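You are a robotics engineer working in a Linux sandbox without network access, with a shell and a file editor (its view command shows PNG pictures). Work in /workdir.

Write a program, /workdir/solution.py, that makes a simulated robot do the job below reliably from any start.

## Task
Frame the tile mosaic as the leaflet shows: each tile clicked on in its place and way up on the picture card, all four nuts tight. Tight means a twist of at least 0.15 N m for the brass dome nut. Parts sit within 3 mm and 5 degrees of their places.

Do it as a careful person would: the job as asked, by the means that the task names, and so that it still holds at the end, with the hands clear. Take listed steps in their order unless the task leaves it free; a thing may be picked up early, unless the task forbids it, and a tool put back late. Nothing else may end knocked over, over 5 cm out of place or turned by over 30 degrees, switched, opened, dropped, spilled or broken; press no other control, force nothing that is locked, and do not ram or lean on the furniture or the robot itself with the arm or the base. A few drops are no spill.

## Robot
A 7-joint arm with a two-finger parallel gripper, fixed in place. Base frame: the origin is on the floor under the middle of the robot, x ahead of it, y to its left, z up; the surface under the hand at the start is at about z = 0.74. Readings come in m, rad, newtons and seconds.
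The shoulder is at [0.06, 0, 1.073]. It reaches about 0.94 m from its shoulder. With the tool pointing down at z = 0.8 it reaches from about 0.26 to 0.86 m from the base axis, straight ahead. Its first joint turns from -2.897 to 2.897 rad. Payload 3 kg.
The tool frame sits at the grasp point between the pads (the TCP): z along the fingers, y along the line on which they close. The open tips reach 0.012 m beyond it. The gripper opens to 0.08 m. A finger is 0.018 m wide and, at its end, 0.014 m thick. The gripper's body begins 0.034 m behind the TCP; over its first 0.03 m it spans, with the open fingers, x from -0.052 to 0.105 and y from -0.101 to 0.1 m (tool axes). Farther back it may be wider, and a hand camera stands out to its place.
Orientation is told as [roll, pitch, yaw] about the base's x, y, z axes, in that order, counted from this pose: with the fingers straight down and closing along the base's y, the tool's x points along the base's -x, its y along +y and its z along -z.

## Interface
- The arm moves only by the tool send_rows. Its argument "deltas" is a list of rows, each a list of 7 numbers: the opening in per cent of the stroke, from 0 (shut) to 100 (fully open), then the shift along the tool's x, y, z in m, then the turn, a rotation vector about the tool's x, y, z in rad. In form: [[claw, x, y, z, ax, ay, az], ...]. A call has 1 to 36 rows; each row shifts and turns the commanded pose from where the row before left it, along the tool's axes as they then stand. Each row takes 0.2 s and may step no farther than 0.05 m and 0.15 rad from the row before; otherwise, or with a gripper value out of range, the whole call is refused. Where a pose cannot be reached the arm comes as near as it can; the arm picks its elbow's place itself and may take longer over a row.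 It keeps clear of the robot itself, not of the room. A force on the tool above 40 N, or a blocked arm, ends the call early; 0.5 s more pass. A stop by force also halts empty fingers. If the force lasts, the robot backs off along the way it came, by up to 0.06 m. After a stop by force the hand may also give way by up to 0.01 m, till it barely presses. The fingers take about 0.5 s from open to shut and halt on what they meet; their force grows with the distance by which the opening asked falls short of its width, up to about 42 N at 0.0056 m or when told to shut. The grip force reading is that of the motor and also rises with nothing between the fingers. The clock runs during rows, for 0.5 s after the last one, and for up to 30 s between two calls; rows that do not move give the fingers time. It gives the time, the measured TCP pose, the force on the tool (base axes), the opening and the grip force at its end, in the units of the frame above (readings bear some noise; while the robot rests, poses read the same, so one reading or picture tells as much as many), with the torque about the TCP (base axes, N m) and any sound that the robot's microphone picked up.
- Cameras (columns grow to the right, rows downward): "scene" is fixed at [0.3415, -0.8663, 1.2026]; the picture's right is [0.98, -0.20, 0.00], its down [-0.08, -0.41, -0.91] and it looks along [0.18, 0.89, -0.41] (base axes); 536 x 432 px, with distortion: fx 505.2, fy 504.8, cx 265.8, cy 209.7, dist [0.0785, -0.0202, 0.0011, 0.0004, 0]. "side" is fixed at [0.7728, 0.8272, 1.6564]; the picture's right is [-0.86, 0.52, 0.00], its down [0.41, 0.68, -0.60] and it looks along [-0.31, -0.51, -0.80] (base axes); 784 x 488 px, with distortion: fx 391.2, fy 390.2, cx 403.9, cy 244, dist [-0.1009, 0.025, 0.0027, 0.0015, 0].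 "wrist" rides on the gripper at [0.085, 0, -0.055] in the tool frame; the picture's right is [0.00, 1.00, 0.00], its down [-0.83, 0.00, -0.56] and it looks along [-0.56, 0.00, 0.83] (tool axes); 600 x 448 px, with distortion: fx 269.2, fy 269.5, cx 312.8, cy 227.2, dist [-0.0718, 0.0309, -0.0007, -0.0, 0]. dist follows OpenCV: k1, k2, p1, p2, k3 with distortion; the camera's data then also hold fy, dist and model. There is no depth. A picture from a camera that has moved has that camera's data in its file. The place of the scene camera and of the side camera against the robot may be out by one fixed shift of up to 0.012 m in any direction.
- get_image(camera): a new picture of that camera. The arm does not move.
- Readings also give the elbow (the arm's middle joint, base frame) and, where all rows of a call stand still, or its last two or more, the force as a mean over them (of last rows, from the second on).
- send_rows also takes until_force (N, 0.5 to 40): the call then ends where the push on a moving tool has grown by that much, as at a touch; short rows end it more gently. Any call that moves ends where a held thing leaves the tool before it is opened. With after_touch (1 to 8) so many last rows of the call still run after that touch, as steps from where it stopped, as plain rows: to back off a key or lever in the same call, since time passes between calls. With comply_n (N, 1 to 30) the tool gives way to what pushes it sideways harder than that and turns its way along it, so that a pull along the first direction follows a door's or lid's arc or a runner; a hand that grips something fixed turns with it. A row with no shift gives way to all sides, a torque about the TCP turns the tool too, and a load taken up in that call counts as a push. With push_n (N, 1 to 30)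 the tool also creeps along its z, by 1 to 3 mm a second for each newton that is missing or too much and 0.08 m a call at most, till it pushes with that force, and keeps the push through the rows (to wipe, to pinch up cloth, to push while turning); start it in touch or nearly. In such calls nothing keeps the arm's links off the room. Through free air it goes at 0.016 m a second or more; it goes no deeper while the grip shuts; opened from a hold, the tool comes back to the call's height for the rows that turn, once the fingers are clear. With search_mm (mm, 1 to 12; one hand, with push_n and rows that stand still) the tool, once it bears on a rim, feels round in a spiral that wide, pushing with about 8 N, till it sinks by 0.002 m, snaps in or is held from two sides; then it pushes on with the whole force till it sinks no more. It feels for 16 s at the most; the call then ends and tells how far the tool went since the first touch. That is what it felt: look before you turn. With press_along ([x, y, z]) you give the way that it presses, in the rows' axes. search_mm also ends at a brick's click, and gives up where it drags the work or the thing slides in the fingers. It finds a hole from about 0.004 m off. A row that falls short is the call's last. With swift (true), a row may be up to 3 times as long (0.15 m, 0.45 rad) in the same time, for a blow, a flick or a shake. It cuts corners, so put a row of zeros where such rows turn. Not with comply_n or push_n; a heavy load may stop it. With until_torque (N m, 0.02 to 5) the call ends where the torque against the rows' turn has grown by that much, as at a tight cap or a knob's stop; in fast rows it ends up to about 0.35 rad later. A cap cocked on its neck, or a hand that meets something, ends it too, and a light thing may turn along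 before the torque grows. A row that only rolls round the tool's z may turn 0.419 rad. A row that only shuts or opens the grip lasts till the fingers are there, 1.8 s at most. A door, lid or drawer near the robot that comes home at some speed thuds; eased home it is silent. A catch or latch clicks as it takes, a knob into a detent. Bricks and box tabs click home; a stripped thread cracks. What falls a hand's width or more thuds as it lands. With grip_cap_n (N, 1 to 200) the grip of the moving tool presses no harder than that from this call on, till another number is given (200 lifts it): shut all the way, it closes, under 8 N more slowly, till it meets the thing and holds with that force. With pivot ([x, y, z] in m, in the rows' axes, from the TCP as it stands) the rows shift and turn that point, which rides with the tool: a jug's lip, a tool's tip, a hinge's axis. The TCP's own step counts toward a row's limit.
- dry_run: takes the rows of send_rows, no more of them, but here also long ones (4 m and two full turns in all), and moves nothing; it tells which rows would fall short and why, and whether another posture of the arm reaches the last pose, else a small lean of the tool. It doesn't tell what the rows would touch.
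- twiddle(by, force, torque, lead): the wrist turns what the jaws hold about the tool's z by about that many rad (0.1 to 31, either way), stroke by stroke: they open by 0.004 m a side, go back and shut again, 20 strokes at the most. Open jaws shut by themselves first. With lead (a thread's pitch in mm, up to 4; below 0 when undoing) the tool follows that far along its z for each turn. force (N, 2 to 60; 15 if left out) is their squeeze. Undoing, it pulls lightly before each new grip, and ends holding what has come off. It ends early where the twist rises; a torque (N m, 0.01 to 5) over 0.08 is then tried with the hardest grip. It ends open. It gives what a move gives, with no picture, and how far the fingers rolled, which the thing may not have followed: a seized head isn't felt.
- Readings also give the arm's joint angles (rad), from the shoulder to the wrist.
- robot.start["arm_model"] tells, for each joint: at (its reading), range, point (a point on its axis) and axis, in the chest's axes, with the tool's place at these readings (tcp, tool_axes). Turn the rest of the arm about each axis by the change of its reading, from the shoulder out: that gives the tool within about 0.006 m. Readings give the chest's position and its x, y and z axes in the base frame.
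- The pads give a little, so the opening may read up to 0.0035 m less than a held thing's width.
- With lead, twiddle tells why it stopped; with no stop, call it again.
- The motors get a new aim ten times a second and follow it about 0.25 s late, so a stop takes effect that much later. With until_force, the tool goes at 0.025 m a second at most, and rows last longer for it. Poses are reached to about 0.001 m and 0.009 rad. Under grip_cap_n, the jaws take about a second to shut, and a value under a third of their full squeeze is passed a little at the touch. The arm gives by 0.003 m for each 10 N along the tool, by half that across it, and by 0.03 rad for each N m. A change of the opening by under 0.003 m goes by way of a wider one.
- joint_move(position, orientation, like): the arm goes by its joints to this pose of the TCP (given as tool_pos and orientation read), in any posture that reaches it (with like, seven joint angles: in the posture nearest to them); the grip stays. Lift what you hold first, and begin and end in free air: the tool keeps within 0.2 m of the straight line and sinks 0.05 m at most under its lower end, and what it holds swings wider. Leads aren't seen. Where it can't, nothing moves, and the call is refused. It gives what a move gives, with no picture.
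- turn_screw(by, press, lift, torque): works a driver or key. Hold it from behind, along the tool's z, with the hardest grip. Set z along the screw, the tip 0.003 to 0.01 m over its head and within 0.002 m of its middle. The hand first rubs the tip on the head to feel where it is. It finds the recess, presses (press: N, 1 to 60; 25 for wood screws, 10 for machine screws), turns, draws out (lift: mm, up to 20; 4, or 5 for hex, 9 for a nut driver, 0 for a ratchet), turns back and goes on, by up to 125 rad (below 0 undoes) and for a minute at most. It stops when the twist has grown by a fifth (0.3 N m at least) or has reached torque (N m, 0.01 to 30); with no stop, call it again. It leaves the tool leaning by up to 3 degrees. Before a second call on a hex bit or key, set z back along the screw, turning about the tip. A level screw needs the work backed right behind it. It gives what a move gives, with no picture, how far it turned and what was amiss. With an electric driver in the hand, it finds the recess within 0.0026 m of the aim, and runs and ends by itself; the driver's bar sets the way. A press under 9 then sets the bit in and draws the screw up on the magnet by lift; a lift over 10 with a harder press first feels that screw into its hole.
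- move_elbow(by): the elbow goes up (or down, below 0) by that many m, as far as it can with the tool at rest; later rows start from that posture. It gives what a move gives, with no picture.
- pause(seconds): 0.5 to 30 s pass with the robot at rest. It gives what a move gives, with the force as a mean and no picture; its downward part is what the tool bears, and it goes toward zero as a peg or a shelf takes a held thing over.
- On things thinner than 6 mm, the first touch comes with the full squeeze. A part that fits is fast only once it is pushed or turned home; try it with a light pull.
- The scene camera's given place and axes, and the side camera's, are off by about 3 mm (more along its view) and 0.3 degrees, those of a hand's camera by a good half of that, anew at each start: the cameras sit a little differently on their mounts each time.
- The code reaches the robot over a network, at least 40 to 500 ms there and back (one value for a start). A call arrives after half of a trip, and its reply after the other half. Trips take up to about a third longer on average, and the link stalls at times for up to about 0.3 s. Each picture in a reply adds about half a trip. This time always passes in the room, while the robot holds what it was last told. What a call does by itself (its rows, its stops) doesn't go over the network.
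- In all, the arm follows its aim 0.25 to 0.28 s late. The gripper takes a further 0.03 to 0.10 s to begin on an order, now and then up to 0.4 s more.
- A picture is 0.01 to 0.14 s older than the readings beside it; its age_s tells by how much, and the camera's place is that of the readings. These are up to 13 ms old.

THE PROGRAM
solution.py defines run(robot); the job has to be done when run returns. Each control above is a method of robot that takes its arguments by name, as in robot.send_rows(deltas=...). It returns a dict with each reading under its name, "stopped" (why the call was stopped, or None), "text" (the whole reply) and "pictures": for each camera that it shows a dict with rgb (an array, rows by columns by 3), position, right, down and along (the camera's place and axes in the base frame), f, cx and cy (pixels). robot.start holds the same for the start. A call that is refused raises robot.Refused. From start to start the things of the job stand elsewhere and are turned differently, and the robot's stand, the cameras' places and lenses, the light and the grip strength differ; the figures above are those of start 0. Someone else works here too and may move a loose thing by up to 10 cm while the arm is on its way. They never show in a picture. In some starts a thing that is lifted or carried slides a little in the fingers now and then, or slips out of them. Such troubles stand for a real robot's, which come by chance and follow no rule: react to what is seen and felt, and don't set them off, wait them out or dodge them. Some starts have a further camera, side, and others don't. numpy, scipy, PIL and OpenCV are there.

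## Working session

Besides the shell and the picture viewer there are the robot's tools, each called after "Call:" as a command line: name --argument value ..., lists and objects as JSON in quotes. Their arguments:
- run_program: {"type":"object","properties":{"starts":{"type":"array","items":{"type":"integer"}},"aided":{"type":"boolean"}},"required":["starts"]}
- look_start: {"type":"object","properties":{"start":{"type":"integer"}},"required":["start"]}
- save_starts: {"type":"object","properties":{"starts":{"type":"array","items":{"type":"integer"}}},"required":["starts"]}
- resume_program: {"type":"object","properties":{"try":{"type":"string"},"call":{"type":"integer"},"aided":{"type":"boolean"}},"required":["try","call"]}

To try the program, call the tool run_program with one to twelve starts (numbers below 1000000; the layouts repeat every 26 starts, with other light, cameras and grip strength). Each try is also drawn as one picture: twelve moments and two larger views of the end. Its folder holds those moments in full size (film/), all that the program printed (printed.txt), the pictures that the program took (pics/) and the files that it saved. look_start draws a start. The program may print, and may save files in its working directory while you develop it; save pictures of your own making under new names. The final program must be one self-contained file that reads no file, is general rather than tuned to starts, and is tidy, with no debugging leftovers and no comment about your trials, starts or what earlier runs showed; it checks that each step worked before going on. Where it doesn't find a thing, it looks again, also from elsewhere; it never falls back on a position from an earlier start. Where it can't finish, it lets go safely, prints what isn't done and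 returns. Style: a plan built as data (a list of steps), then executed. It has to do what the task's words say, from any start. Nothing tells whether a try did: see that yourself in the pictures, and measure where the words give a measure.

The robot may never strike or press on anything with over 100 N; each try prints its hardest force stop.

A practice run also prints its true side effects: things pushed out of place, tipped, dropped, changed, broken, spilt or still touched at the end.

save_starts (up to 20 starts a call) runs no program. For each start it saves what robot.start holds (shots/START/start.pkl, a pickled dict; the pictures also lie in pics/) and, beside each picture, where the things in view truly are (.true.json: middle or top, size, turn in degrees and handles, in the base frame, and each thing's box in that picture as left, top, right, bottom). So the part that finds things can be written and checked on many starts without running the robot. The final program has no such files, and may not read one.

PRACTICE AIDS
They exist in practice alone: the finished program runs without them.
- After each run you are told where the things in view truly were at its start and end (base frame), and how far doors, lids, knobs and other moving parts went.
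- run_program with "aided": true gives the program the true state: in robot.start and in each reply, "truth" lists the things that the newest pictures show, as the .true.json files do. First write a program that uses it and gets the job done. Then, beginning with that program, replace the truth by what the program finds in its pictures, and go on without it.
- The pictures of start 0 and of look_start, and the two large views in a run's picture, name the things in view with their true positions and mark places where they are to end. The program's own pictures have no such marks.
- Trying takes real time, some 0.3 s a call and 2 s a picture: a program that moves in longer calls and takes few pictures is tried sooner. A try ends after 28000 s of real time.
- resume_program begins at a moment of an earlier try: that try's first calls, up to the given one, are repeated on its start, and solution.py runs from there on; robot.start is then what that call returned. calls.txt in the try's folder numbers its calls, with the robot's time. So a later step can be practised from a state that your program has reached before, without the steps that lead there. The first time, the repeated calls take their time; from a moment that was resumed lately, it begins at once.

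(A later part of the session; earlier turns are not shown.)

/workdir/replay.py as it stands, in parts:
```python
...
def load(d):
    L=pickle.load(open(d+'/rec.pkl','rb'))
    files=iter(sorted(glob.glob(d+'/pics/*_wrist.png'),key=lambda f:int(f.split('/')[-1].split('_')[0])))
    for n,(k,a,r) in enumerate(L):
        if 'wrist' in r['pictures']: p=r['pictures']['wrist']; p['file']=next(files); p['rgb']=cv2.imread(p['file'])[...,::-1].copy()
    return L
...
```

```bash
cd /workdir && cat src/e_bench.py src/f_grasp.py src/z_dev.py; cat lg.sh mk.sh
```

```text
# ---------------------------------------------------------------- the work place

class Bench:
    """What is known of the table: the board, the parts on and beside it, the bare places and the stands behind."""
    XS, YS = span(0.72, CELL), span(0.4, CELL)
    STAND_SLOPE, STAND_HEIGHT = 0.44, 0.29

    def __init__(self, board):
        self.frame = flat_pose(*board[:3, 3], yaw_of(board))    # stays as it is; its y points away from the robot
        self.board = board
        self.fitted = {}                                        # place -> part, in the board's frame
        self.loose = []
        self.matcher = None
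        self.bare = np.zeros((len(self.YS), len(self.XS)), bool)
        self.table = self.bare.copy()
        self.stand_foot = np.full(len(self.XS), 0.125)

    def board_solid(self):
        """The board with all that is on it, in its own frame."""
        blocks = [((0, 0, BOARD_SIZE[2] / 2), BOARD_SIZE)]
        blocks += [((x, y, STUD_TOP / 2), (STUD_SIDE, STUD_SIDE, STUD_TOP)) for x, y in STUDS]
        blocks += [((x, y, BOLT_TOP / 2), (0.006, 0.006, BOLT_TOP)) for x, y in BOLTS]
        return ([(pose(centre), np.array(size) / 2) for centre, size in blocks]
                + [block for part in self.fitted.values() for block in part.solid()])

    def solid(self, without=None):
        """All that a finger might meet, but for the table and the stands."""
        cleats = (pose((0, 0, 0.005)), np.array([BOARD_SIZE[0] / 2 + 0.014, BOARD_SIZE[1] / 2 + 0.014, 0.005]))
        return ([(self.board @ frame, half) for frame, half in [cleats, *self.board_solid()]]
                + [block for part in self.loose if part is not without for block in part.solid()])

    def board_edges(self):
        tiles = {place.cell: part for place, part in self.fitted.items() if place.kind is TILE}
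        return np.vstack([BOARD_EDGES] + [moved_edges(tiles[cell].pose, TILE.edges) if cell in tiles
                                          else moved_edges(pose((x, y, SEAT_HEIGHT)), STUD_EDGES)
                                          for cell, (x, y) in enumerate(STUDS)])

    def measure_board(self, views, spread=(0.002, 0.002, 0, 0, 0, 0.01), reaches=(0.003, 0.0015, 0.001), held=None):
        """Fit the board anew, for it has play in its jig; returns the share of its edges that the views confirm."""
        solid = self.board_solid() + (held.moved(inverse(self.board)).solid() if held else [])
        change, support = fit_edges(views, self.board_edges(), lambda x, view: inverse(view.camera) @ self.board @ nudge(x),
                                    spread, reaches, solid)
        if support > 0.4:
            self.board = self.board @ nudge(change)
        return support

    def stand_clearance(self, points):
        """How far the points stay in front of the leaflet and the card, which lean away from the board."""
        x, y, z = apply(inverse(self.frame), points).T
        gap = np.interp(x, self.XS, self.stand_foot) + self.STAND_SLOPE * z - y
        return np.maximum(gap, z - self.STAND_HEIGHT).min()

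    def resample(self, view, height):
        """The view laid on a level raster: colours, tints against the table's, and what is in sight."""
        rgb, seen = view.colours(plane(self.frame, self.XS, self.YS, height), CELL)
        x, y = np.meshgrid(np.abs(self.XS), self.YS)
        table = seen & (x < 0.55) & (y > -0.24) & (y < 0.125) & ((x > 0.215) | (y < -0.115))
        tints = tint(rgb)
        return rgb, tints - np.median(tints[table] if table.any() else tints[seen], axis=0), seen

    def cells(self, points):
        """Rows and columns of points in the raster."""
        x, y, _ = apply(inverse(self.frame), points).T
        return tuple(np.clip(np.round((values - axis[0]) / CELL).astype(int), 0, len(axis) - 1)
                     for values, axis in ((y, self.YS), (x, self.XS)))

    def map_table(self, views):
        """Note where the table shows bare, and where the stands rise from it."""
        for view in views:
            _, tints, seen = self.resample(view, 0)
            self.bare |= seen & (np.abs(box_mean(tints, 3) - (0, 0.05, -0.1)) < (0.07, 0.1, 0.5)).all(-1)
        _, labels, sizes, _ = cv2.connectedComponentsWithStats(cv2.morphologyEx(np.uint8(self.bare), cv2.MORPH_OPEN, disc(2)))
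        table = (labels > 0) & (sizes[labels, cv2.CC_STAT_AREA] * CELL ** 2 > 0.015)
        stands = cv2.morphologyEx(np.uint8(~table & (self.YS > 0.12)[:, None]), cv2.MORPH_OPEN, np.ones((39, 21), np.uint8))
        on_table = table[(self.YS > -0.2) & (self.YS < 0.12)].mean(0) > 0.1
        foot = np.where(stands.any(0) & (on_table | (np.abs(self.XS) < 0.4)), self.YS[stands.argmax(0)], self.YS[-1])
        self.stand_foot = cv2.erode(foot[None], np.ones((1, 15), np.uint8))[0]
        self.table |= table

    def spot_parts(self, view):
        """Rough poses of the parts that the view shows, as if they lay on the table."""
        rgb, tints, seen = self.resample(view, TILE_HEIGHT)
        seen = seen & (self.YS[:, None] < self.stand_foot)
        eye = apply(inverse(self.frame), view.camera[:3, 3])

        def lying(kind, height, row, column, yaw, *more):
            spot = np.array([self.XS[0] + CELL * column, self.YS[0] + CELL * row, TILE_HEIGHT])
            x, y, _ = eye + (spot - eye) * (eye[2] - height) / (eye[2] - TILE_HEIGHT)
            return Part(kind, self.frame @ flat_pose(x, y, 0, yaw), *more)

        return ([lying(TILE, TILE_HEIGHT, *tile) for tile in self.matcher.spot(rgb, cv2.erode(np.uint8(seen), disc(11)) > 0)]
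                + [lying(kind, 0.012, *rail) for kind, *rail in spot_rails(tints, seen)]
                + [lying(NUT, 0.008, row, column, 0, score)
                   for row, column, score in spot_nuts(tints, cv2.erode(np.uint8(seen), disc(6)))])

    def lacking(self, kind):
        """How many parts of this kind are neither on the board nor known to lie about."""
        return kind.count - sum(part.kind is kind for part in [*self.fitted.values(), *self.loose])

    def take_stock(self, views):
        """Add to the loose parts those that the views show, where their edges bear them out and nothing else is."""
        spotted = [(part, view) for view in views for part in self.spot_parts(view)]
        for part, view in sorted(spotted, key=lambda pair: (KINDS.index(pair[0].kind), -pair[0].quality)):
            known = [other.cell for other in [*self.fitted.values(), *self.loose] if other.kind is TILE]
            core = part.moved(pose((0, 0, 0.006))).footprint(-0.008)
            if not self.lacking(part.kind) or part.cell in known or distance_to(self.solid(), core).min() < 0.001:
                continue
            found = measure([view], part, reaches=(0.006, 0.004, 0.002, 0.001))
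            if found.quality > max(0.3, {TILE: 2.2 - 2 * part.quality, NUT: 0.5}.get(part.kind, 1.1 - part.quality)):
                self.loose.append(found)
                under = np.zeros(self.table.shape, np.uint8)
                under[self.cells(found.footprint())] = 1
                self.table |= cv2.dilate(under, disc(9)) > 0

    def has_room(self, part):
        """Whether the part could lie there, well on the table and clear of everything else."""
        around = part.moved(pose((0, 0, 0.006))).footprint(0.022)
        return (self.table[self.cells(around)].mean() > 0.97 and self.stand_clearance(around) > 0.02
                and distance_to(self.solid(), around).min() > 0.005)


# ---------------------------------------------------------------- choosing grips

HOVER = 0.075       # height above a grip from which the part is looked at
CARRY = 0.062       # height of a carried part's underside above the table
SNUG = 0.0015       # how much wider than a part the jaws open where there is little room


@dataclass
class Grasp:
    """A way to set the fingers on a part, with the seat on the board that it suits or the stroke that rakes the part."""
    tool: np.ndarray
    opening: float
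    cost: float
    seat: np.ndarray = None
    stroke: np.ndarray = None


def finger_room(solid, tool, opening):
    """How far each finger, with its side of the gripper's body, stays from the solid."""
    inner = opening / 2
    finger = np.vstack([lattice(span(FINGER_WIDTH / 2, 0.0045), inner + np.linspace(0, FINGER_THICKNESS, 3), [TIP, 0.002]),
                        lattice(span(0.011, 0.011), [inner + 0.026], [-0.024]),
                        lattice([-0.05, 0.05], np.linspace(0, 0.1, 6), [-0.034])])
    near = [(frame, half) for frame, half in solid if apart(frame, tool) < 0.13 + half.max()]
    return distance_to(near, apply(tool, [finger, finger * (1, -1, 1)])).min(1)


def shortfall(room, wanted):
    return 100 * np.maximum(wanted - room, 0).sum()


def sides(kind):
    """The turns, from a part's own axes, at which it shows the jaws the same width."""
    count = {TILE: 4, NUT: 18}.get(kind, 2)
    return np.arange(count) * 2 * np.pi / count


def by_tips(tips, yaw, lean):
    return hand_pose(tips, yaw, lean) @ pose((0, 0, -TIP))


def grips_on(part, leans, skews):
    """Poses of the tool on the part, each with the width across the jaws and how awkward it is."""
    kind = part.kind
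    offsets = {TILE: span(0.014, 0.007), NUT: [0], SHORT_RAIL: span(0.04, 0.02), LONG_RAIL: span(0.08, 0.02)}[kind]
    for turn, offset, depth, lean, skew in itertools.product(sides(kind), offsets, kind.grip_depths, leans,
                                                             skews if kind is TILE else [0]):
        height = max(kind.size[2] - depth, 0.002 + FINGER_WIDTH / 2 * np.sin(lean))
        tips = apply(part.pose @ flat_pose(0, 0, 0, turn + skew), (offset, 0, height))
        width = kind.size[1] / np.cos(skew) + (FINGER_WIDTH + 2 * abs(offset)) * np.tan(abs(skew))
        cost = 2 * lean + 3 * abs(skew) + 2 * abs(offset) / kind.size[0] + 60 * (kind.grip_depths[0] - depth)
        yield by_tips(tips, yaw_of(part.pose) + turn + skew, lean), width, cost


def usable(bench, tool):
    """Whether the hand can come down to this pose from above, clear of the stands."""
    return in_reach(tool) and in_reach(raised(tool, HOVER)) and bench.stand_clearance(apply(tool, HAND)) > 0.003


def takings(bench, solid, part, leans=(0,), skews=(0,)):
    """The ways to take the part for which there is reach and room beside the solid."""
    for tool, width, cost in grips_on(part, leans, skews):
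        if usable(bench, tool):
            cost += shortfall(bench.stand_clearance(apply(tool, HAND)), 0.015) + shortfall(reach_left(tool), 0.014)
            for slack, price in ((0.018, 0), (0.008, 0.25)):
                room = finger_room(solid, tool, width + slack).min() if width + slack <= STROKE else 0
                if room > 0.001:
                    yield Grasp(tool, width + slack, cost + price + shortfall(room, 0.006))
                if room > 0.006:
                    break


def grasp_to_fit(bench, part, place, hand):
    """The best upright grip that serves to put the part in its place, or None."""
    turns = [0] if part.kind is TILE else sides(part.kind)
    solid = [(bench.board @ frame, half) for frame, half in bench.board_solid()]
    options = []
    for grasp, turn in itertools.product(takings(bench, bench.solid(without=part), part), turns):
        seat = place.seat @ flat_pose(0, 0, 0, turn)
        tool = bench.board @ seat @ inverse(part.pose) @ grasp.tool
        if in_reach(tool) and in_reach(raised(tool, CARRY)):
            room = 1.0 if part.kind is NUT else finger_room(solid, tool, part.kind.size[1] + SNUG)
            cost = (grasp.cost + shortfall(room, 0.006) + shortfall(bench.stand_clearance(apply(tool, HAND)), 0.012)
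                    + 0.03 * abs(roll_of(grasp.tool) - roll_of(hand))
                    + part.kind.size[0] * abs(roll_of(tool) - roll_of(grasp.tool)))
            options.append(Grasp(grasp.tool, grasp.opening, cost, seat))
    return min(options, key=lambda grasp: grasp.cost, default=None)


def grasp_to_fetch(bench, part):
    """The least awkward grip on a part that has to be moved before it can be fitted, or None."""
    options = takings(bench, bench.solid(without=part), part, (0, 0.15, 0.3, 0.45, 0.58, 0.7), span(0.4, 0.2))
    return min(options, key=lambda grasp: grasp.cost, default=None)


def way_to_rake(bench, part):
    """How the fingers, set down behind a part that cannot be gripped, can draw it into the open; or None."""
    solid = bench.solid(without=part)
    opening = min(0.07, 0.4 * part.kind.size[0])
    for length, lean, turn, side in itertools.product((0.025, 0.05, 0.08), (0, -0.25, 0.25), sides(part.kind), (1, -1)):
        frame = part.pose @ flat_pose(0, 0, 0, turn)
        behind = part.kind.size[1] / 2 + FINGER_WIDTH / 2 + 0.005
        tool = by_tips(apply(frame, (0, -behind, 0.005)), yaw_of(frame) + side * np.pi / 2, lean)
        shifts = [pose(frame[:3, 1] * distance) for distance in np.linspace(0.005, length, 6)]
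        swept = np.vstack([part.moved(raised(shift, 0.006)).footprint() for shift in shifts])
        if (usable(bench, tool) and usable(bench, shifts[-1] @ tool) and distance_to(solid, swept).min() > 0.004
                and bench.table[bench.cells(part.moved(shifts[-1]).footprint(0.01))].mean() > 0.9
                and all(finger_room(solid, shift @ tool, opening).min() > 0.002 for shift in [np.eye(4), *shifts])
                and any(grasp.cost < 0.5 for grasp in takings(bench, solid, part.moved(shifts[-1])))):
            return Grasp(tool, opening, length, stroke=frame[:3, 1] * (length + 0.005))
    return None


def spot_to_lay(bench, held, hand):
    """A free place nearby, within easy reach, for the part that the hand holds: the part's pose there, or None."""
    now = hand @ held.pose
    spots = apply(bench.frame, lattice(span(0.58, 0.02), span(0.26, 0.02), [0]))
    ranges = np.linalg.norm(spots[:, :2] - SHOULDER[:2], axis=1)
    spots = spots[(ranges > 0.27) & (ranges < 0.72) & bench.table[bench.cells(spots)]]
    for spot in spots[np.argsort(np.linalg.norm(spots - now[:3, 3], axis=1))]:
        swing = bearing(spot) - bearing(now[:3, 3])
        for turn in (0, wrap(yaw_of(bench.frame) - yaw_of(now), np.pi)) if held.kind in RAILS else (swing,):
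            laid = flat_pose(*spot, yaw_of(now) + turn)
            tool = laid @ inverse(held.pose)
            if (usable(bench, tool) and bench.has_room(Part(held.kind, laid))
                    and finger_room(bench.solid(), tool, held.kind.size[1] + 0.02).min() > 0.005):
                return laid
    return None


def widest_stroke(bench, point):
    """The rolls of the upright hand at this point between which it can turn within reach and clear of the stands."""
    rolls = np.arange(ROLL_RANGE[0] + 0.3, ROLL_RANGE[1] - 0.3, 0.05)
    tools = [hand_pose(point, bearing(point) + roll) for roll in rolls]
    clearance = np.array([bench.stand_clearance(apply(tool, HAND)) if in_reach(tool) else -1 for tool in tools])
    free = clearance >= min(0.008, np.sort(clearance)[-16])
    runs = np.split(np.flatnonzero(free), np.flatnonzero(np.diff(np.flatnonzero(free)) > 1) + 1)
    return rolls[max(runs, key=len)[[0, -1]]]


def easiest_press(bench, point, hand):
    """The upright pose at this point, within reach and clear of the stands, that the hand has to roll least for."""
    tools = [hand_pose(point, yaw) for yaw in yaw_of(bench.frame) + np.arange(8) * np.pi / 4]
    return min(tools, key=lambda tool: 0.1 * abs(roll_of(tool) - roll_of(hand)) + shortfall(reach_left(tool), 0.02)
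               + shortfall(bench.stand_clearance(apply(tool, HAND)), 0.025))




# ================= dev hooks
import gzip, sys, pickle, time, traceback
np.set_printoptions(precision=4, suppress=True, linewidth=220)
_LOG = []
def _short(k, a):
    d = dict(a)
    if 'deltas' in d:
        r = np.array(d.pop('deltas')); d['n'] = len(r); d['claw'] = round(r[-1, 0] * .8, 1); d['sum'] = np.round(r[:, 1:4].sum(0) * 1e3, 1)
    return k[:4] + ' ' + ' '.join(f'{x}={y}' for x, y in d.items())
class Rec:
    def __init__(s, robot):
        s.r = robot; s.start = robot.start; s.Refused = robot.Refused; s.n = 0
        _LOG.append(('start', {}, s.strip(robot.start)))
    def strip(s, r):
        r = dict(r); r['pictures'] = {k: {a: b for a, b in v.items() if a != 'rgb'} for k, v in r.get('pictures', {}).items()}; return r
    def __getattr__(s, k):
        def f(**a):
            l = getattr(s.r, k)(**a); s.n += 1
            _LOG.append((k, a, s.strip(l)))
            if 'tool_pos' in l:
                ex = {k: v for k, v in l.items() if k not in ['stopped', 'text', 't', 'tool_pos', 'orientation', 'force', 'moment', 'width', 'grip_force', 'joint angles', 'elbow', "joints allow a turn about the tool's z of", 'chest position', 'chest axes', 'pictures', 'truth', 'arm_model', 'stops so far', 'mean force'] and not k.startswith('stopped')}
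                print(f'  [{s.n}]', _short(k, a), '| t', l['t'], l['tool_pos'], l['orientation'], 'F', l.get('mean force', l['force']), 'M', l['moment'], 'w', l['width'], (l['stopped'] or '')[:90], ex or '')
            else:
                print(f'  [{s.n}]', k)
                for t in l.get('truth', []):
                    if t.get('tilt', 0) > 4: print('  TILT', t['name'], t['centre'], t['yaw'], t['tilt'])
            return l
        return f
def devrun(robot, fn):
    out = sys.stdout; sys.stdout = open('log.txt', 'w'); t = time.time()
    try: fn(Rec(robot))
    except Exception: traceback.print_exc(file=sys.stdout); out.write(traceback.format_exc()[-600:])
    finally:
        print('real', time.time() - t); sys.stdout.close(); sys.stdout = out; pickle.dump(_LOG, open('rec.pkl', 'wb'))
        for line in open('log.txt'):
            if line.startswith('!'): out.write(line[:200])
_attempt = attempt
def attempt(job, step):
    b = job.bench; print('STEP', step[0], job.arm.robot.n)
    if b and b.matcher:
        plain = lambda p: (p.kind.name, p.pose, p.cell)
        pickle.dump(dict(what=step[0], eye=vars(job.eye), clicks=job.arm.clicks, claw=job.arm.claw, tight=[p.name for p in job.tight], matcher=job.bench.matcher.cells,
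                         bench={k: v for k, v in vars(b).items() if isinstance(v, np.ndarray)}, loose=[plain(p) for p in b.loose],
                         fitted={k.name: plain(p) for k, p in b.fitted.items()}), gzip.open(f'state_{job.arm.robot.n}.pkz', 'wb'))
    return _attempt(job, step)
_init = TileMatcher.__init__
def _keep(s, cells): _init(s, cells); s.cells = cells
TileMatcher.__init__ = _keep
def restore(robot, path):
    s = pickle.load(gzip.open(path)); job = Job(robot); plan = build_plan(); vars(job.eye).update(s['eye'])
    kinds = {k.name: k for k in KINDS}; places = {st[2][0].name: st[2][0] for st in plan if st[2]}
    b = job.bench = Bench(s['bench']['frame']); vars(b).update(s['bench']); b.matcher = TileMatcher(s['matcher'])
    b.loose = [Part(kinds[k], p, 1, c) for k, p, c in s['loose']]
    b.fitted = {places[n]: Part(kinds[k], p, 1, c) for n, (k, p, c) in s['fitted'].items()}
    job.tight = {places[n] for n in s['tight']}; job.arm.clicks = s['clicks']; job.arm.claw = s['claw']
    return job, plan[[st[0] for st in plan].index(s['what']):]
_run = run
def run(robot): devrun(robot, _run)
#!/bin/bash
# lg.sh run from to : compact log between calls
awk -v a=$2 -v b=$3 '/^  \[/{n=substr($1,2)+0} n>=a&&n<=b' runs/$1/log.txt | grep -v 'get_image' | sed 's/stopped in row/STOP/; s/the force on the tool changed by as much as was asked.*/force/; s/; the commanded.*//; s/^  //; s/send //; s/, / /g' | cut -c1-${4:-230}
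#!/bin/bash
# builds solution.py (with dev hooks unless "final")
cd /workdir; cat src/[a-y]_*.py > core.py
if [ "$1" == final ]; then cp core.py solution.py; else cat core.py src/z_dev.py $1 > solution.py; fi
```

```bash
cd /workdir && cat src/b_view.py src/c_spot.py
```

```text
# ---------------------------------------------------------------- pictures

class Eye:
    """Calibration of the wrist camera: its true mount, and the shift of its reported place against the tool's."""

    def __init__(self):
        self.mount = CAMERA
        self.shifts = []
        self.shift = np.zeros(3)

    def view(self, picture, reading):
        view = View(self, picture, reading["width"])
        self.shifts.append((view.reported @ inverse(CAMERA))[:3, 3] - reading["tool_pos"])
        self.shift = np.median(self.shifts, axis=0)
        return view


def read_pixels(image, pixels):
    """The image, interpolated at pixel coordinates of any shape."""
    flat = np.clip(pixels, -1e4, 1e4).reshape(-1, 2).astype(np.float32)
    padded = np.pad(flat, ((0, -len(flat) % 1024), (0, 0))).reshape(-1, 1024, 2)
    values = cv2.remap(image, padded, None, cv2.INTER_LINEAR, borderMode=cv2.BORDER_REPLICATE)
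    return values.reshape(-1, *image.shape[2:])[:len(flat)].reshape(pixels.shape[:-1] + image.shape[2:])


class View:
    """One picture of the wrist camera."""

    def __init__(self, eye, picture, opening):
        self.eye = eye
        self.rgb = np.asarray(picture["rgb"], np.float32)
        u, _, vt = np.linalg.svd(np.array([picture["right"], picture["down"], picture["along"]], float).T)
        self.reported = pose(picture["position"], u @ vt)
        self.focal = np.array([picture["f"], picture.get("fy", picture["f"])])
        self.centre = np.array([picture["cx"], picture["cy"]])
        self.distortion = np.array(picture.get("dist", np.zeros(5)), float)
        smooth = cv2.GaussianBlur(16 * np.sqrt(self.rgb), (0, 0), 0.6)
        self.slopes = [cv2.Scharr(smooth, -1, dx, 1 - dx, scale=1 / 32) for dx in (1, 0)]
        self.clear = self.clear_of_hand(opening)

    @property
    def tool(self):
        return pose(-self.eye.shift) @ self.reported @ inverse(CAMERA)

    @property
    def camera(self):
        return self.tool @ self.eye.mount

    def clear_of_hand(self, opening):
        """Mask of the pixels that neither the fingers nor the gripper's body cover."""
        mask = np.zeros(self.rgb.shape[:2], np.uint8)
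        mask[3:-3, 4:-3] = 1
        to_camera = inverse(self.eye.mount)
        inner = opening / 2 + 0.0015
        pieces = [lattice([-0.009, 0.009], [inner, inner + 0.0135], [0.0125, -0.011]),
                  np.vstack([lattice([-0.0105, 0.0105], [inner + 0.002, inner + 0.016], [-0.009]),
                             lattice([-0.012, 0.012], [inner + 0.003, inner + 0.028], [-0.024, -0.04])])]
        for piece, side in itertools.product(pieces, (1, -1)):
            corners = self.pixels(apply(to_camera, piece * (1, side, 1)))
            cv2.fillConvexPoly(mask, cv2.convexHull(np.round(corners).astype(np.int32)), 0)
        mask[int(self.pixels(apply(to_camera, (0.019, 0, -0.034)))[1]):] = 0
        return mask

    def pixels(self, points):
        """Pixels of points given in the camera's frame."""
        depth = np.maximum(points[..., 2], 1e-3)
        x, y = points[..., 0] / depth, points[..., 1] / depth
        k1, k2, p1, p2, k3 = self.distortion
        r = np.minimum(x * x + y * y, 4.0)
        scale = 1 + r * (k1 + r * (k2 + r * k3))
        bent = [x * scale + 2 * p1 * x * y + p2 * (r + 2 * x * x), y * scale + p1 * (r + 2 * y * y) + 2 * p2 * x * y]
        return np.stack(bent, -1) * self.focal + self.centre

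    def project(self, points):
        return self.pixels(apply(inverse(self.camera), points))

    def shows(self, pixels):
        return read_pixels(self.clear, np.round(pixels)) > 0

    def sees(self, points):
        return self.shows(self.project(points))

    def colours(self, points, step):
        """Colours at points about a step apart, and which of the points are in sight."""
        pixels = self.project(points)
        seen = self.shows(pixels)
        ranges = np.linalg.norm(points[seen] - self.camera[:3, 3], axis=-1)
        spacing = step * self.focal[0] / np.median(ranges) if seen.any() else 1.0
        image = cv2.GaussianBlur(self.rgb, (0, 0), 0.4 * spacing) if spacing > 1.3 else self.rgb
        return read_pixels(image, pixels), seen

    def ray(self, pixels):
        """Directions, in the base frame, of the rays through pixels."""
        matrix = np.array([[self.focal[0], 0, self.centre[0]], [0, self.focal[1], self.centre[1]], [0, 0, 1]])
        ideal = cv2.undistortPoints(np.array(pixels, float).reshape(-1, 1, 2), matrix, self.distortion)[:, 0]
        return unit(np.c_[ideal, np.ones(len(ideal))]) @ self.camera[:3, :3].T


def plane(frame, xs, ys, z):
    """A raster of points at height z in the frame; its rows go with y and its columns with x."""
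    return apply(frame, lattice(ys, xs, [z])[:, [1, 0, 2]]).reshape(len(ys), len(xs), 3)


# ---------------------------------------------------------------- measuring by edges

def outline(view, edges, to_camera, solid, creases):
    """The edge samples of a body that the view shows: points in the body's frame and their normals in the picture.

    The solid, in the body's frame too, hides what lies behind it. Without edges the body is a nut.
    """
    eye = inverse(to_camera)[:3, 3]
    if edges is None:
        angles = np.linspace(0, 2 * np.pi, 48, endpoint=False)
        normals = np.c_[np.cos(angles), np.sin(angles)]
        points = NUT_SKIN[np.argmax(view.pixels(apply(to_camera, NUT_SKIN)) @ normals.T, axis=0)]
    else:
        facing = np.einsum("nfk,nk->nf", edges[:, 2:], unit(eye - edges[:, 0]))
        wanted = (facing.max(1) > 0.03) & ((facing.min(1) < 0.03) | (creases & (facing.min(1) > 0.25)))
        points, tangents = edges[wanted, 0], edges[wanted, 1]
        along = unit(view.pixels(apply(to_camera, points + 1e-4 * tangents)) - view.pixels(apply(to_camera, points)))
        normals = along[:, ::-1] * (1, -1)
    if not len(points):
        return points, normals
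    keep = view.shows(view.pixels(apply(to_camera, points))) & ~hidden_by(solid, eye, points)
    return points[keep], normals[keep]


def edge_strength(view, pixels, normals):
    """How sharply the colour changes along the normals."""
    along = normals[..., ::-1] * (1, -1)
    slope = sum(read_pixels(image, pixels + side * along) * normals[..., axis, None]
                for side in (-1.2, 0, 1.2) for axis, image in enumerate(view.slopes))
    return np.linalg.norm(slope, axis=-1) / 3


def nearest_edges(view, pixels, normals, reach):
    """For each pixel the offset along its normal to the best edge within reach, and whether there is one."""
    offsets = np.linspace(-1, 1, 25) * reach[:, None]
    strength = edge_strength(view, pixels[:, None] + offsets[..., None] * normals[:, None], normals[:, None])
    peaks = (strength[:, 1:-1] >= strength[:, :-2]) & (strength[:, 1:-1] > strength[:, 2:])
    merit = peaks * strength[:, 1:-1] * np.exp(-1.5 * np.linspace(-1, 1, 25)[1:-1] ** 2)
    rows, best = np.arange(len(pixels)), merit.argmax(1) + 1
    near = np.clip(strength - 0.7 * strength[rows, best, None], 0, None)
    near *= np.abs(offsets - offsets[rows, best, None]) < 1.3
    offset = (near * offsets).sum(1) / (near.sum(1) + 1e-9)
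    found = (merit.max(1) > 0) & (strength[rows, best] > 3.0)
    return offset, found & view.shows(pixels + offset[:, None] * normals)


def fit_edges(views, edges, to_camera, spread, reaches, solid=()):
    """The parameters that lay a body's edges on those in the views, and the share of them that is confirmed.

    to_camera(parameters, view) is the body's pose in that camera; spread is each parameter's prior deviation from 0;
    reaches are the distances, in m, over which edges are sought in one round after the other.
    """
    spread = np.array(spread, float)
    free = np.flatnonzero(spread)
    values, support = np.zeros(len(spread)), 0.0
    for reach in reaches:
        matches, sought = [], 0
        for view in views:
            frame = to_camera(values, view)
            points, normals = outline(view, edges, frame, solid, creases=reach < 0.002)
            if len(points):
                seen = apply(frame, points)
                pixels = view.pixels(seen)
                window = np.maximum(reach * view.focal[0] / seen[:, 2], 2.0)
                offset, found = nearest_edges(view, pixels, normals, window)
                target = (pixels * normals).sum(1) + offset
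                matches.append((view, points[found], normals[found], target[found], window[found]))
                sought += len(points)
        if sum(len(match[1]) for match in matches) < 12:
            return values, 0.0

        def misses(trial):
            return np.concatenate([(view.pixels(apply(to_camera(trial, view), points)) * normals).sum(1) - target
                                   for view, points, normals, target, _ in matches])

        scale = 0.25 * np.concatenate([match[4] for match in matches])
        for _ in range(4):
            miss = misses(values)
            slopes = np.array([(misses(values + 1e-5 * step) - miss) / 1e-5 for step in np.eye(len(values))[free]]).T
            weighted = slopes.T / (1 + (miss / scale) ** 2)
            values[free] -= np.linalg.solve(weighted @ slopes + np.diag(spread[free] ** -2),
                                            weighted @ miss + values[free] / spread[free] ** 2)
        support = np.sum(np.abs(misses(values)) < 1.0) / sought
    return values, support


LYING = (0.004, 0.004, 0, 0, 0, 0.1)
LOOSE = (0.004, 0.004, 0.004, 0.1, 0.1, 0.1)


def measure(views, part, spread=LYING, others=(), reaches=(0.004, 0.003, 0.0015, 0.001)):
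    """The part with its pose fitted to the views; its quality is the share of its edges that they confirm."""
    local = inverse(part.pose)
    own = [part] if part.kind in RAILS else []
    solid = [(local @ frame, half) for other in [*own, *others] for frame, half in other.solid()]
    if part.kind is NUT:
        spread = (*spread[:3], 0, 0, 0)
    change, support = fit_edges(views, part.kind.edges, lambda x, view: inverse(view.camera) @ part.pose @ nudge(x),
                                spread, reaches, solid)
    return Part(part.kind, part.pose @ nudge(change), support, part.cell)


# ---------------------------------------------------------------- spotting things

CELL = 0.002    # raster of the top-down resamplings


def box_mean(image, width, height=None):
    return cv2.blur(image, (int(width) | 1, int(height or width) | 1), borderType=cv2.BORDER_CONSTANT)


def disc(radius):
    return (np.hypot(*np.meshgrid(span(np.ceil(radius), 1), span(np.ceil(radius), 1))) <= radius).astype(np.uint8)


def peaks(score, floor, radius):
    """Rows and columns of the local maxima above the floor, best first."""
    score = score.copy()
    while score.max() > floor:
        row, column = np.unravel_index(score.argmax(), score.shape)
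        yield row, column
        cv2.circle(score, (int(column), int(row)), int(radius), float(floor), -1)


def tint(rgb):
    """Colours as log red over green, log green over blue and log green."""
    logs = np.log(np.maximum(rgb, 0) + 8)
    return np.stack([logs[..., 0] - logs[..., 1], logs[..., 1] - logs[..., 2], logs[..., 1]], -1)


def spot_board(view):
    """The board's pose by its ten light studs, its y pointing away from the robot; None unless all are in sight."""
    step = 0.003
    xs, ys = view.camera[0, 3] + span(0.6, step), view.camera[1, 3] + span(0.6, step)
    points = plane(np.eye(4), xs, ys, TABLE_GUESS + STUD_TOP)
    rgb, seen = view.colours(points, step)
    light = np.log(rgb.min(-1) + 8)
    inner, middle, outer = (box_mean(light, side) for side in (5, 9, 15))
    response = np.minimum(inner - (225 * outer - 81 * middle) / 144, 0.5) * seen
    response = cv2.dilate(response.astype(np.float32), disc(1))
    best, board = 0.2, None
    for yaw in np.radians(np.arange(0, 180, 1.5)):
        shifts = np.round(apply(flat_pose(0, 0, 0, yaw), np.c_[STUDS, np.zeros(10)]) / step).astype(int)
        layers = np.array([np.roll(response, (-dy, -dx), (0, 1)) for dx, dy, _ in shifts])
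        score = np.minimum(layers.mean(0), 2 * layers.min(0)).astype(np.float32)
        score = cv2.blur(score, (3, 3))
        if score.max() > best:
            best = score.max()
            x, y, _ = points[np.unravel_index(score.argmax(), score.shape)]
            away = (x - SHOULDER[0]) * -np.sin(yaw) + y * np.cos(yaw) > 0
            board = flat_pose(x, y, TABLE_GUESS, yaw if away else yaw - np.pi)
    return board


def read_card(view):
    """The ten cells of the picture card as small upright images, row by row; None if its grey panel is not in sight."""
    side, rim = 33, 4
    panel = lattice(np.arange(2 * side) + 0.5, np.arange(5 * side) + 0.5).reshape(2 * side, 5 * side, 2)[..., ::-1]
    from_middle = np.abs(panel % side - side / 2).max(-1)
    light = cv2.GaussianBlur(view.rgb.min(-1), (0, 0), 0.7)
    to_camera = view.camera[:3, :3]
    best, cells = 1.1, None
    for level in np.arange(50, 200, 8):
        dark = cv2.morphologyEx((light < level).astype(np.uint8), cv2.MORPH_OPEN, disc(1))
        for contour in cv2.findContours(dark, cv2.RETR_LIST, cv2.CHAIN_APPROX_NONE)[0]:
            if cv2.contourArea(contour) < 8000 or not view.shows(contour[:, 0]).all():
                continue
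            rays = view.ray(contour[:, 0]) @ to_camera
            hull = cv2.convexHull((view.focal[0] * rays[:, :2] / rays[:, 2:]).astype(np.float32))
            corners = cv2.approxPolyDP(hull, 0.03 * cv2.arcLength(hull, True), True)[:, 0]
            if len(corners) != 4 or cv2.contourArea(corners) < 0.9 * cv2.contourArea(hull):
                continue
            corners = upright_corners(np.c_[corners / view.focal[0], np.ones(4)], to_camera)
            mapping = cv2.getPerspectiveTransform(np.float32([(0, 0), (5, 0), (5, 2), (0, 2)]) * side, corners)
            ideal = cv2.perspectiveTransform(panel.astype(np.float32), mapping)
            image = read_pixels(cv2.GaussianBlur(view.rgb, (0, 0), 0.6), view.pixels(np.dstack([ideal, np.ones(ideal.shape[:2])])))
            gaps = (from_middle > side / 2 - rim + 1) & (box_mean(np.ones(from_middle.shape), 3) > 0.99)
            unlike = np.linalg.norm(tint(image) - np.median(tint(image)[gaps], axis=0), axis=-1)
            inside = (unlike * (from_middle < side / 2 - rim - 1)).reshape(2, side, 5, side).mean((1, 3))
            contrast = inside.min() / unlike[gaps].mean()
            if contrast > best:
                best = contrast
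                cells = [image[r * side + rim:(r + 1) * side - rim, c * side + rim:(c + 1) * side - rim]
                         for r in range(2) for c in range(5)]
    return cells


def upright_corners(rays, to_base):
    """The four rays to an upright rectangle, as ideal picture points from its top left corner clockwise."""
    if np.cross(rays[1] - rays[0], rays[2] - rays[1])[2] < 0:
        rays = rays[::-1]
    heights = unit(rays @ to_base.T)[:, 2]
    first = np.argmax(heights + np.roll(heights, -1))
    return np.roll(rays, -first, axis=0)[:, :2].astype(np.float32)


class TileMatcher:
    """Compares patches of a top-down resampling with the card's cells, turned every way."""
    REACH = 16
    YAWS = np.radians(np.arange(0, 360, 6))
    HUE_SHARE = 0.45    # how much of a patch's mean colour counts beside its pattern

    def __init__(self, cells):
        offsets = lattice(span(self.REACH, 1), span(self.REACH, 1))[:, ::-1]
        middle = (len(cells[0]) - 1) / 2
        masks, patterns = [], []
        for yaw in self.YAWS:
            local = offsets @ flat_pose(0, 0, 0, yaw)[:2, :2]
            mask = np.abs(local).max(1) < middle - 0.4
            turned = np.array([read_pixels(np.sqrt(cell), middle + local * (1, -1)) for cell in cells])
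            means = turned[:, mask].mean(1, keepdims=True)
            masks.append(mask)
            patterns.append(((turned - means) * mask[:, None]).reshape(len(cells), -1))
        self.masks, self.patterns = np.float32(masks), np.float32(patterns)
        self.counts = self.masks.sum(1)
        self.hues = self.hue(np.array([np.sqrt(cell).mean((0, 1)) for cell in cells]))
        self.norms = np.sqrt((self.patterns ** 2).sum(2) / self.counts[:, None] + (self.hues ** 2).sum(1))

    def hue(self, colour):
        return self.HUE_SHARE * (colour - colour.mean(-1, keepdims=True))

    def compare(self, rgb, rows, columns):
        """Likeness, up to 1, of the patches round these raster points, by point, yaw and cell."""
        padded = np.pad(np.sqrt(np.maximum(rgb, 0)), [(self.REACH, self.REACH)] * 2 + [(0, 0)], "edge")
        windows = np.lib.stride_tricks.sliding_window_view(padded, (2 * self.REACH + 1,) * 2, (0, 1))
        patches = windows[rows, columns].reshape(len(rows), 3, -1)
        means = (patches @ self.masks.T / self.counts).transpose(0, 2, 1)
        variance = (patches ** 2).sum(1) @ self.masks.T / self.counts - (means ** 2).sum(2)
        product = patches.transpose(0, 2, 1).reshape(len(rows), -1) @ self.patterns.reshape(-1, patches[0].size).T
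        product = product.reshape(len(rows), len(self.YAWS), -1) / self.counts[:, None] + self.hue(means) @ self.hues.T
        norms = np.sqrt(np.maximum(variance, 0) + (self.hue(means) ** 2).sum(2) + 0.3)
        return product / norms[..., None] / self.norms

    def spot(self, rgb, allowed):
        """(row, column, yaw, likeness, cell) of every tile in the allowed part of the raster."""
        roots = np.sqrt(np.maximum(rgb, 0))
        busy = (box_mean(roots ** 2, 13) - box_mean(roots, 13) ** 2).sum(-1) > 1.0
        rows, columns = 2 * np.array(np.nonzero((busy & allowed)[::2, ::2]))
        score = np.zeros(allowed.shape, np.float32)
        for start in range(0, len(rows), 2000):
            chunk = rows[start:start + 2000], columns[start:start + 2000]
            score[chunk] = self.compare(rgb, *chunk).max((1, 2))
        for row, column in peaks(score, 0.62, 18):
            near = np.clip(lattice(span(2, 1), span(2, 1)).astype(int) + (row, column), 0, np.array(score.shape) - 1)
            likeness = self.compare(rgb, *near.T)
            best, yaw, cell = np.unravel_index(likeness.argmax(), likeness.shape)
            yield *near[best], self.YAWS[yaw], likeness.max(), cell

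    def contradicts(self, view, tile):
        """Whether the view plainly shows another tile at this one's pose, or shows it another way up."""
        steps = span(self.REACH * CELL, CELL)
        rgb, _ = view.colours(plane(tile.pose, steps, steps, TILE_HEIGHT), CELL)
        likeness = self.compare(rgb, [self.REACH], [self.REACH])[0]
        return likeness.max() > max(0.7, likeness[[-1, 0, 1], tile.cell].max() + 0.08)


def spot_rails(tints, seen):
    """(kind, row, column, yaw, score) of the brown bars in a raster of tints, taken against the table's."""
    brown = np.exp(-(((tints[..., 0] - 0.29) / 0.19) ** 2 + ((tints[..., 1] - 0.25) / 0.3) ** 2) ** 2)
    brown = np.float32(brown * (tints[..., 2] < -0.12) * seen)
    labels = cv2.connectedComponents(cv2.dilate(np.uint8(box_mean(brown, 5) > 0.6), disc(5)))[1]
    for label in range(1, labels.max() + 1):
        spots = np.argwhere(labels == label)
        middle, reach = (spots.min(0) + spots.max(0)) / 2, int(np.hypot(*np.ptp(spots, axis=0)) / 2) + 10
        piece = brown * (labels == label)
        while piece.sum() > 500:
            found = best_bar(piece, np.float32(seen), middle, reach)
            if found[4] < 0.62:
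                break
            yield found
            kind, row, column, yaw, _ = found
            bar = cv2.boxPoints(((float(column), float(row)), (kind.size[0] / CELL + 8, 17), float(np.degrees(yaw))))
            cv2.fillConvexPoly(piece, np.round(bar).astype(np.int32), 0)


def best_bar(brown, seen, middle, reach):
    best = (None, 0, 0, 0, 0)
    for yaw in np.radians(np.arange(0, 180, 1.5)):
        turn = flat_pose(0, 0, 0, yaw)[:2, :2]
        to_raster = np.c_[turn, middle[::-1] - turn @ (reach, reach)]
        level, sight = (cv2.warpAffine(image, to_raster, (2 * reach + 1,) * 2, flags=cv2.INTER_LINEAR | cv2.WARP_INVERSE_MAP)
                        for image in (brown, seen))
        beyond = box_mean(level + 1 - sight, 7, 7)
        core = cv2.GaussianBlur(level, (1, 17), 0, sigmaY=3)
        for kind in RAILS:
            cells = kind.size[0] / CELL
            ends = np.maximum(*(np.roll(beyond, side * int(cells / 2 + 6), 1) for side in (1, -1)))
            score = box_mean(core, cells, 1) - 0.35 * ends + (0.06 if kind is LONG_RAIL else 0)
            if score.max() > best[4]:
                row, column = np.unravel_index(score.argmax(), score.shape)
                best = (kind, *(to_raster @ (column, row, 1))[::-1], yaw, score.max())
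    return best


def spot_nuts(tints, allowed):
    """(row, column, score) of the brass discs in a raster of tints, taken against the table's."""
    brass = np.clip((tints[..., 1] - 0.2) / 0.3, 0, 1) * (tints[..., 0] > -0.1) * (tints[..., 0] < 0.45 * tints[..., 1])
    inner = np.pad(disc(5), 7).astype(np.float32)
    ring = (disc(12) - np.pad(disc(8), 4)).astype(np.float32)
    score = cv2.filter2D(np.float32(brass), -1, inner / inner.sum() - 2 * ring / ring.sum()) * allowed
    for row, column in peaks(score, 0.45, 9):
        yield row, column, score[row, column]
```

```bash
cd /workdir && cat replay.py && python3 - <<'E'
import pickle, numpy as np
np.set_printoptions(precision=3, suppress=True, linewidth=200)
L=pickle.load(open('runs/014_start56/rec.pkl','rb'))
for i,(k,a,r) in enumerate(L[:34]):
    if 'tool_pos' in r: print(i,k,r['t'],r['tool_pos'],r['orientation'],r['joint angles'],r.get("joints allow a turn about the tool's z of"),(r['stopped'] or '')[:50])
print(L[0][2]['arm_model'])
E
```

```text
import glob, pickle, cv2, numpy as np
def load(d):
    L=pickle.load(open(d+'/rec.pkl','rb'))
    files=iter(sorted(glob.glob(d+'/pics/*_wrist.png'),key=lambda f:int(f.split('/')[-1].split('_')[0])))
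    for n,(k,a,r) in enumerate(L):
        if 'wrist' in r['pictures']: p=r['pictures']['wrist']; p['file']=next(files); p['rgb']=cv2.imread(p['file'])[...,::-1].copy()
    return L
def views(d,eye):
    out={}
    for n,(k,a,r) in enumerate(load(d)):
        if 'tool_pos' in r: last=r
        if 'wrist' in r['pictures']: out[n]=eye.view(r['pictures']['wrist'],last)
    return out
class End(BaseException): pass
class Replay:
    class Refused(Exception): pass
    def __init__(s,d,stop=None): s.L=load(d); s.start=s.L[0][2]; s.n=0; s.stop=stop
    def __getattr__(s,k):
        def f(**a):
            s.n+=1
            if s.n>=len(s.L) or s.L[s.n][0]!=k or s.n==s.stop: raise End(f'at {s.n}: wanted {k}')
            return s.L[s.n][2]
        return f
0 start 0.0 [0.365, 0.4247, 1.0403] [0.0, 0.0, 0.0] [0.939, -0.04, 0.009, 2.201, 0.0, 0.983, 0.948] None 
1 send_rows 3.1 [0.4881, 0.3345, 1.1459] [0.002, 0.351, 0.662] [0.77, 0.185, -0.119, 1.593, 0.019, 1.716, -0.012] [2.094, -3.665] 
3 send_rows 10.8 [0.5185, 0.0457, 0.8989] [0.002, 0.353, -3.044] [0.611, 0.014, -0.501, 2.745, 0.045, 0.031, -3.173] [6.109, -0.349] 
5 send_rows 15.4 [0.5583, 0.0408, 0.9229] [0.003, 0.099, 1.676] [0.628, 0.103, -0.524, 2.386, -0.079, 0.67, -1.508] [4.363, -2.094] 
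7 send_rows 20.1 [0.5539, 0.0495, 0.903] [-0.003, 0.098, 0.099] [0.813, 0.204, -0.709, 2.33, 0.19, 0.763, -0.134] [2.793, -3.491] 
9 send_rows 22.9 [0.4511, 0.0374, 0.9218] [0.003, -0.401, 0.096] [0.403, -0.239, -0.508, 2.927, -0.778, 0.042, 0.56] [2.967, -4.538] 
11 send_rows 27.0 [0.6413, -0.1407, 1.0032] [0.002, -0.447, 0.0] [0.883, 0.22, -1.114, 2.262, 0.719, 0.426, -0.787] [3.142, -2.967] 
13 send_rows 30.5 [0.5743, -0.3896, 1.1075] [-0.005, 0.294, -0.651] [-0.003, 0.77, -1.075, 1.164, 0.567, 1.831, -0.305] [2.443, -3.491] 
15 send_rows 34.7 [0.5253, 0.0608, 1.1031] [0.003, 0.498, 0.131] [1.272, 0.161, -1.206, 1.864, 0.106, 1.719, -0.108] [3.142, -3.491] 
17 send_rows 38.8 [0.5456, 0.462, 1.1037] [0.005, 0.202, 0.756] [1.246, 0.658, -0.763, 1.166, 0.403, 1.674, -0.201] [2.443, -3.665] 
19 send_rows 49.9 [0.4108, -0.3128, 0.8311] [0.002, 0.0, -0.188] [1.358, -0.468, -2.182, 2.445, -0.775, 0.553, 0.005] [2.443, -3.84] 
21 send_rows 52.1 [0.4045, -0.3127, 0.7799] [0.002, 0.0, -0.188] [1.489, -0.583, -2.365, 2.409, -0.965, 0.487, 0.129] [2.269, -3.84] 
22 send_rows 53.6 [0.404, -0.3141, 0.78] [0.002, 0.0, -0.188] [1.487, -0.585, -2.365, 2.407, -0.965, 0.489, 0.126] [2.269, -3.84] 
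23 send_rows 56.2 [0.4036, -0.3143, 0.7556] [-0.002, -0.003, -0.194] [1.566, -0.635, -2.459, 2.379, -1.035, 0.449, 0.183] [2.094, -4.014] 
24 send_rows 57.9 [0.4035, -0.3144, 0.7556] [0.0, -0.003, -0.195] [1.566, -0.635, -2.459, 2.379, -1.033, 0.449, 0.183] [2.094, -4.014] 
25 send_rows 59.9 [0.4029, -0.3147, 0.8171] [0.0, -0.003, -0.195] [1.379, -0.49, -2.234, 2.45, -0.831, 0.522, 0.038] [2.443, -3.84] 
26 send_rows 64.8 [0.5956, 0.1512, 0.8166] [0.002, 0.005, -1.452] [2.852, -0.531, -2.606, 2.169, -0.499, 0.56, 2.066] [0.0, -6.109] 
27 send_rows 66.9 [0.5849, 0.1752, 0.8176] [-0.01, 0.012, -1.397] [2.862, -0.534, -2.573, 2.173, -0.506, 0.574, 2.059] [0.0, -6.109] 
28 send_rows 68.4 [0.5745, 0.1963, 0.8192] [-0.014, 0.019, -1.349] [2.873, -0.534, -2.543, 2.182, -0.511, 0.579, 2.056] [0.0, -6.109] 
29 send_rows 69.8 [0.5657, 0.2173, 0.82] [-0.016, 0.026, -1.298] [2.873, -0.548, -2.503, 2.178, -0.539, 0.592, 2.061] [0.0, -6.109] 
30 send_rows 71.2 [0.5573, 0.2333, 0.8216] [-0.021, 0.033, -1.255] [2.855, -0.564, -2.454, 2.178, -0.569, 0.607, 2.066] [0.0, -6.109] 
{'at': [0.93951, -0.04084, 0.00855, 2.20051, 0.00035, 0.98192, 0.94789], 'range': [[-2.86234, 2.86234], [-1.72788, 1.72788], [-2.86234, 2.86234], [0.10472, 3.03687], [-2.86234, 2.86234], [-0.57596, 3.12414], [-3.64774, 2.07694]], 'point': [[0.06, 0.0, 0.0], [0.06, 0.0, 0.0], [0.0524, -0.0104, 0.3157], [0.1005, 0.0565, 0.3191], [0.3135, 0.3531, 0.1744], [0.3135, 0.3531, 0.1744], [0.3649, 0.4246, 0.0674]], 'axis': [[0.0, 0.0, 1.0], [-0.8072, 0.5902, 0.0], [-0.0241, -0.0329, 0.9992], [-0.8123, 0.5833, -0.0003], [0.4852, 0.6753, -0.5554], [-0.8121, 0.5835, -0.0001], [0.0001, 0.0, -1.0]], 'slides': [False, False, False, False, False, False, False], 'tcp': [0.3649, 0.4246, -0.0326], 'tool_axes': [[-1.0, 0.0001, -0.0001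], [0.0001, 1.0, 0.0], [0.0001, 0.0, -1.0]]}
```

```bash
cd /workdir && cat > v/q.py <<'E'
import pickle, numpy as np, glob, cv2, sys
np.set_printoptions(precision=2, suppress=True, linewidth=200)
runs=sorted(glob.glob('runs/'+sys.argv[1]+'_start*'))
img=np.full((130*len(runs),1300,3),255,np.uint8)
for j,d in enumerate(runs):
    L=pickle.load(open(d+'/rec.pkl','rb'))
    R=[r for k,a,r in L if 'tool_pos' in r]
    q=np.array([r['joint angles'] for r in R]); p=np.array([r['tool_pos'] for r in R]); t=np.array([r['t'] for r in R])
    b=np.arctan2(p[:,1],p[:,0]-.06)
    print(d[-7:],'min',q.min(0),'max',q.max(0))
    for c,v in (((255,0,0),q[:,0]-b),((0,0,255),q[:,2]),((0,160,0),q[:,1])):
        cv2.polylines(img,[np.c_[t*.85,130*j+65-v*20].astype(np.int32)],False,c)
    cv2.line(img,(0,130*j+65),(1300,130*j+65),(150,150,150)); cv2.putText(img,d[-7:],(5,130*j+14),0,.5,(0,0,0))
cv2.imwrite('v/q.png',img)
E
python3 v/q.py 014
```

```text
start53 min [-0.1  -0.36 -1.23  1.12 -0.96  0.02 -2.72] max [1.25 1.04 0.01 3.03 0.83 1.88 1.11]
start55 min [-1.37 -0.07 -1.3   0.86 -0.44 -0.13 -3.47] max [0.76 1.41 0.39 2.68 1.2  1.91 1.48]
start56 min [-0.   -0.64 -2.61  1.16 -1.03  0.03 -3.17] max [2.87 0.77 0.01 2.93 0.72 1.83 2.07]
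start57 min [ 0.1  -0.06 -1.1   0.78 -0.49 -0.45 -3.5 ] max [2.32 1.4  0.18 2.78 1.09 1.84 1.4 ]
start59 min [-1.46 -0.42 -1.57  0.97 -0.78 -0.   -3.53] max [0.68 1.36 0.45 3.04 1.11 1.74 1.29]
start61 min [-0.35 -0.37 -2.59  1.59 -1.27  0.03 -3.31] max [2.24 0.36 0.01 3.   1.12 1.72 0.53]
start72 min [-0.59 -0.27 -0.83  0.79 -1.02  0.02 -3.37] max [1.42 1.38 0.69 2.79 0.85 1.82 1.54]
start75 min [-0.46 -0.27 -0.81  0.79 -0.58 -0.06 -3.44] max [1.42 1.41 0.48 2.73 0.94 1.94 1.54]
```

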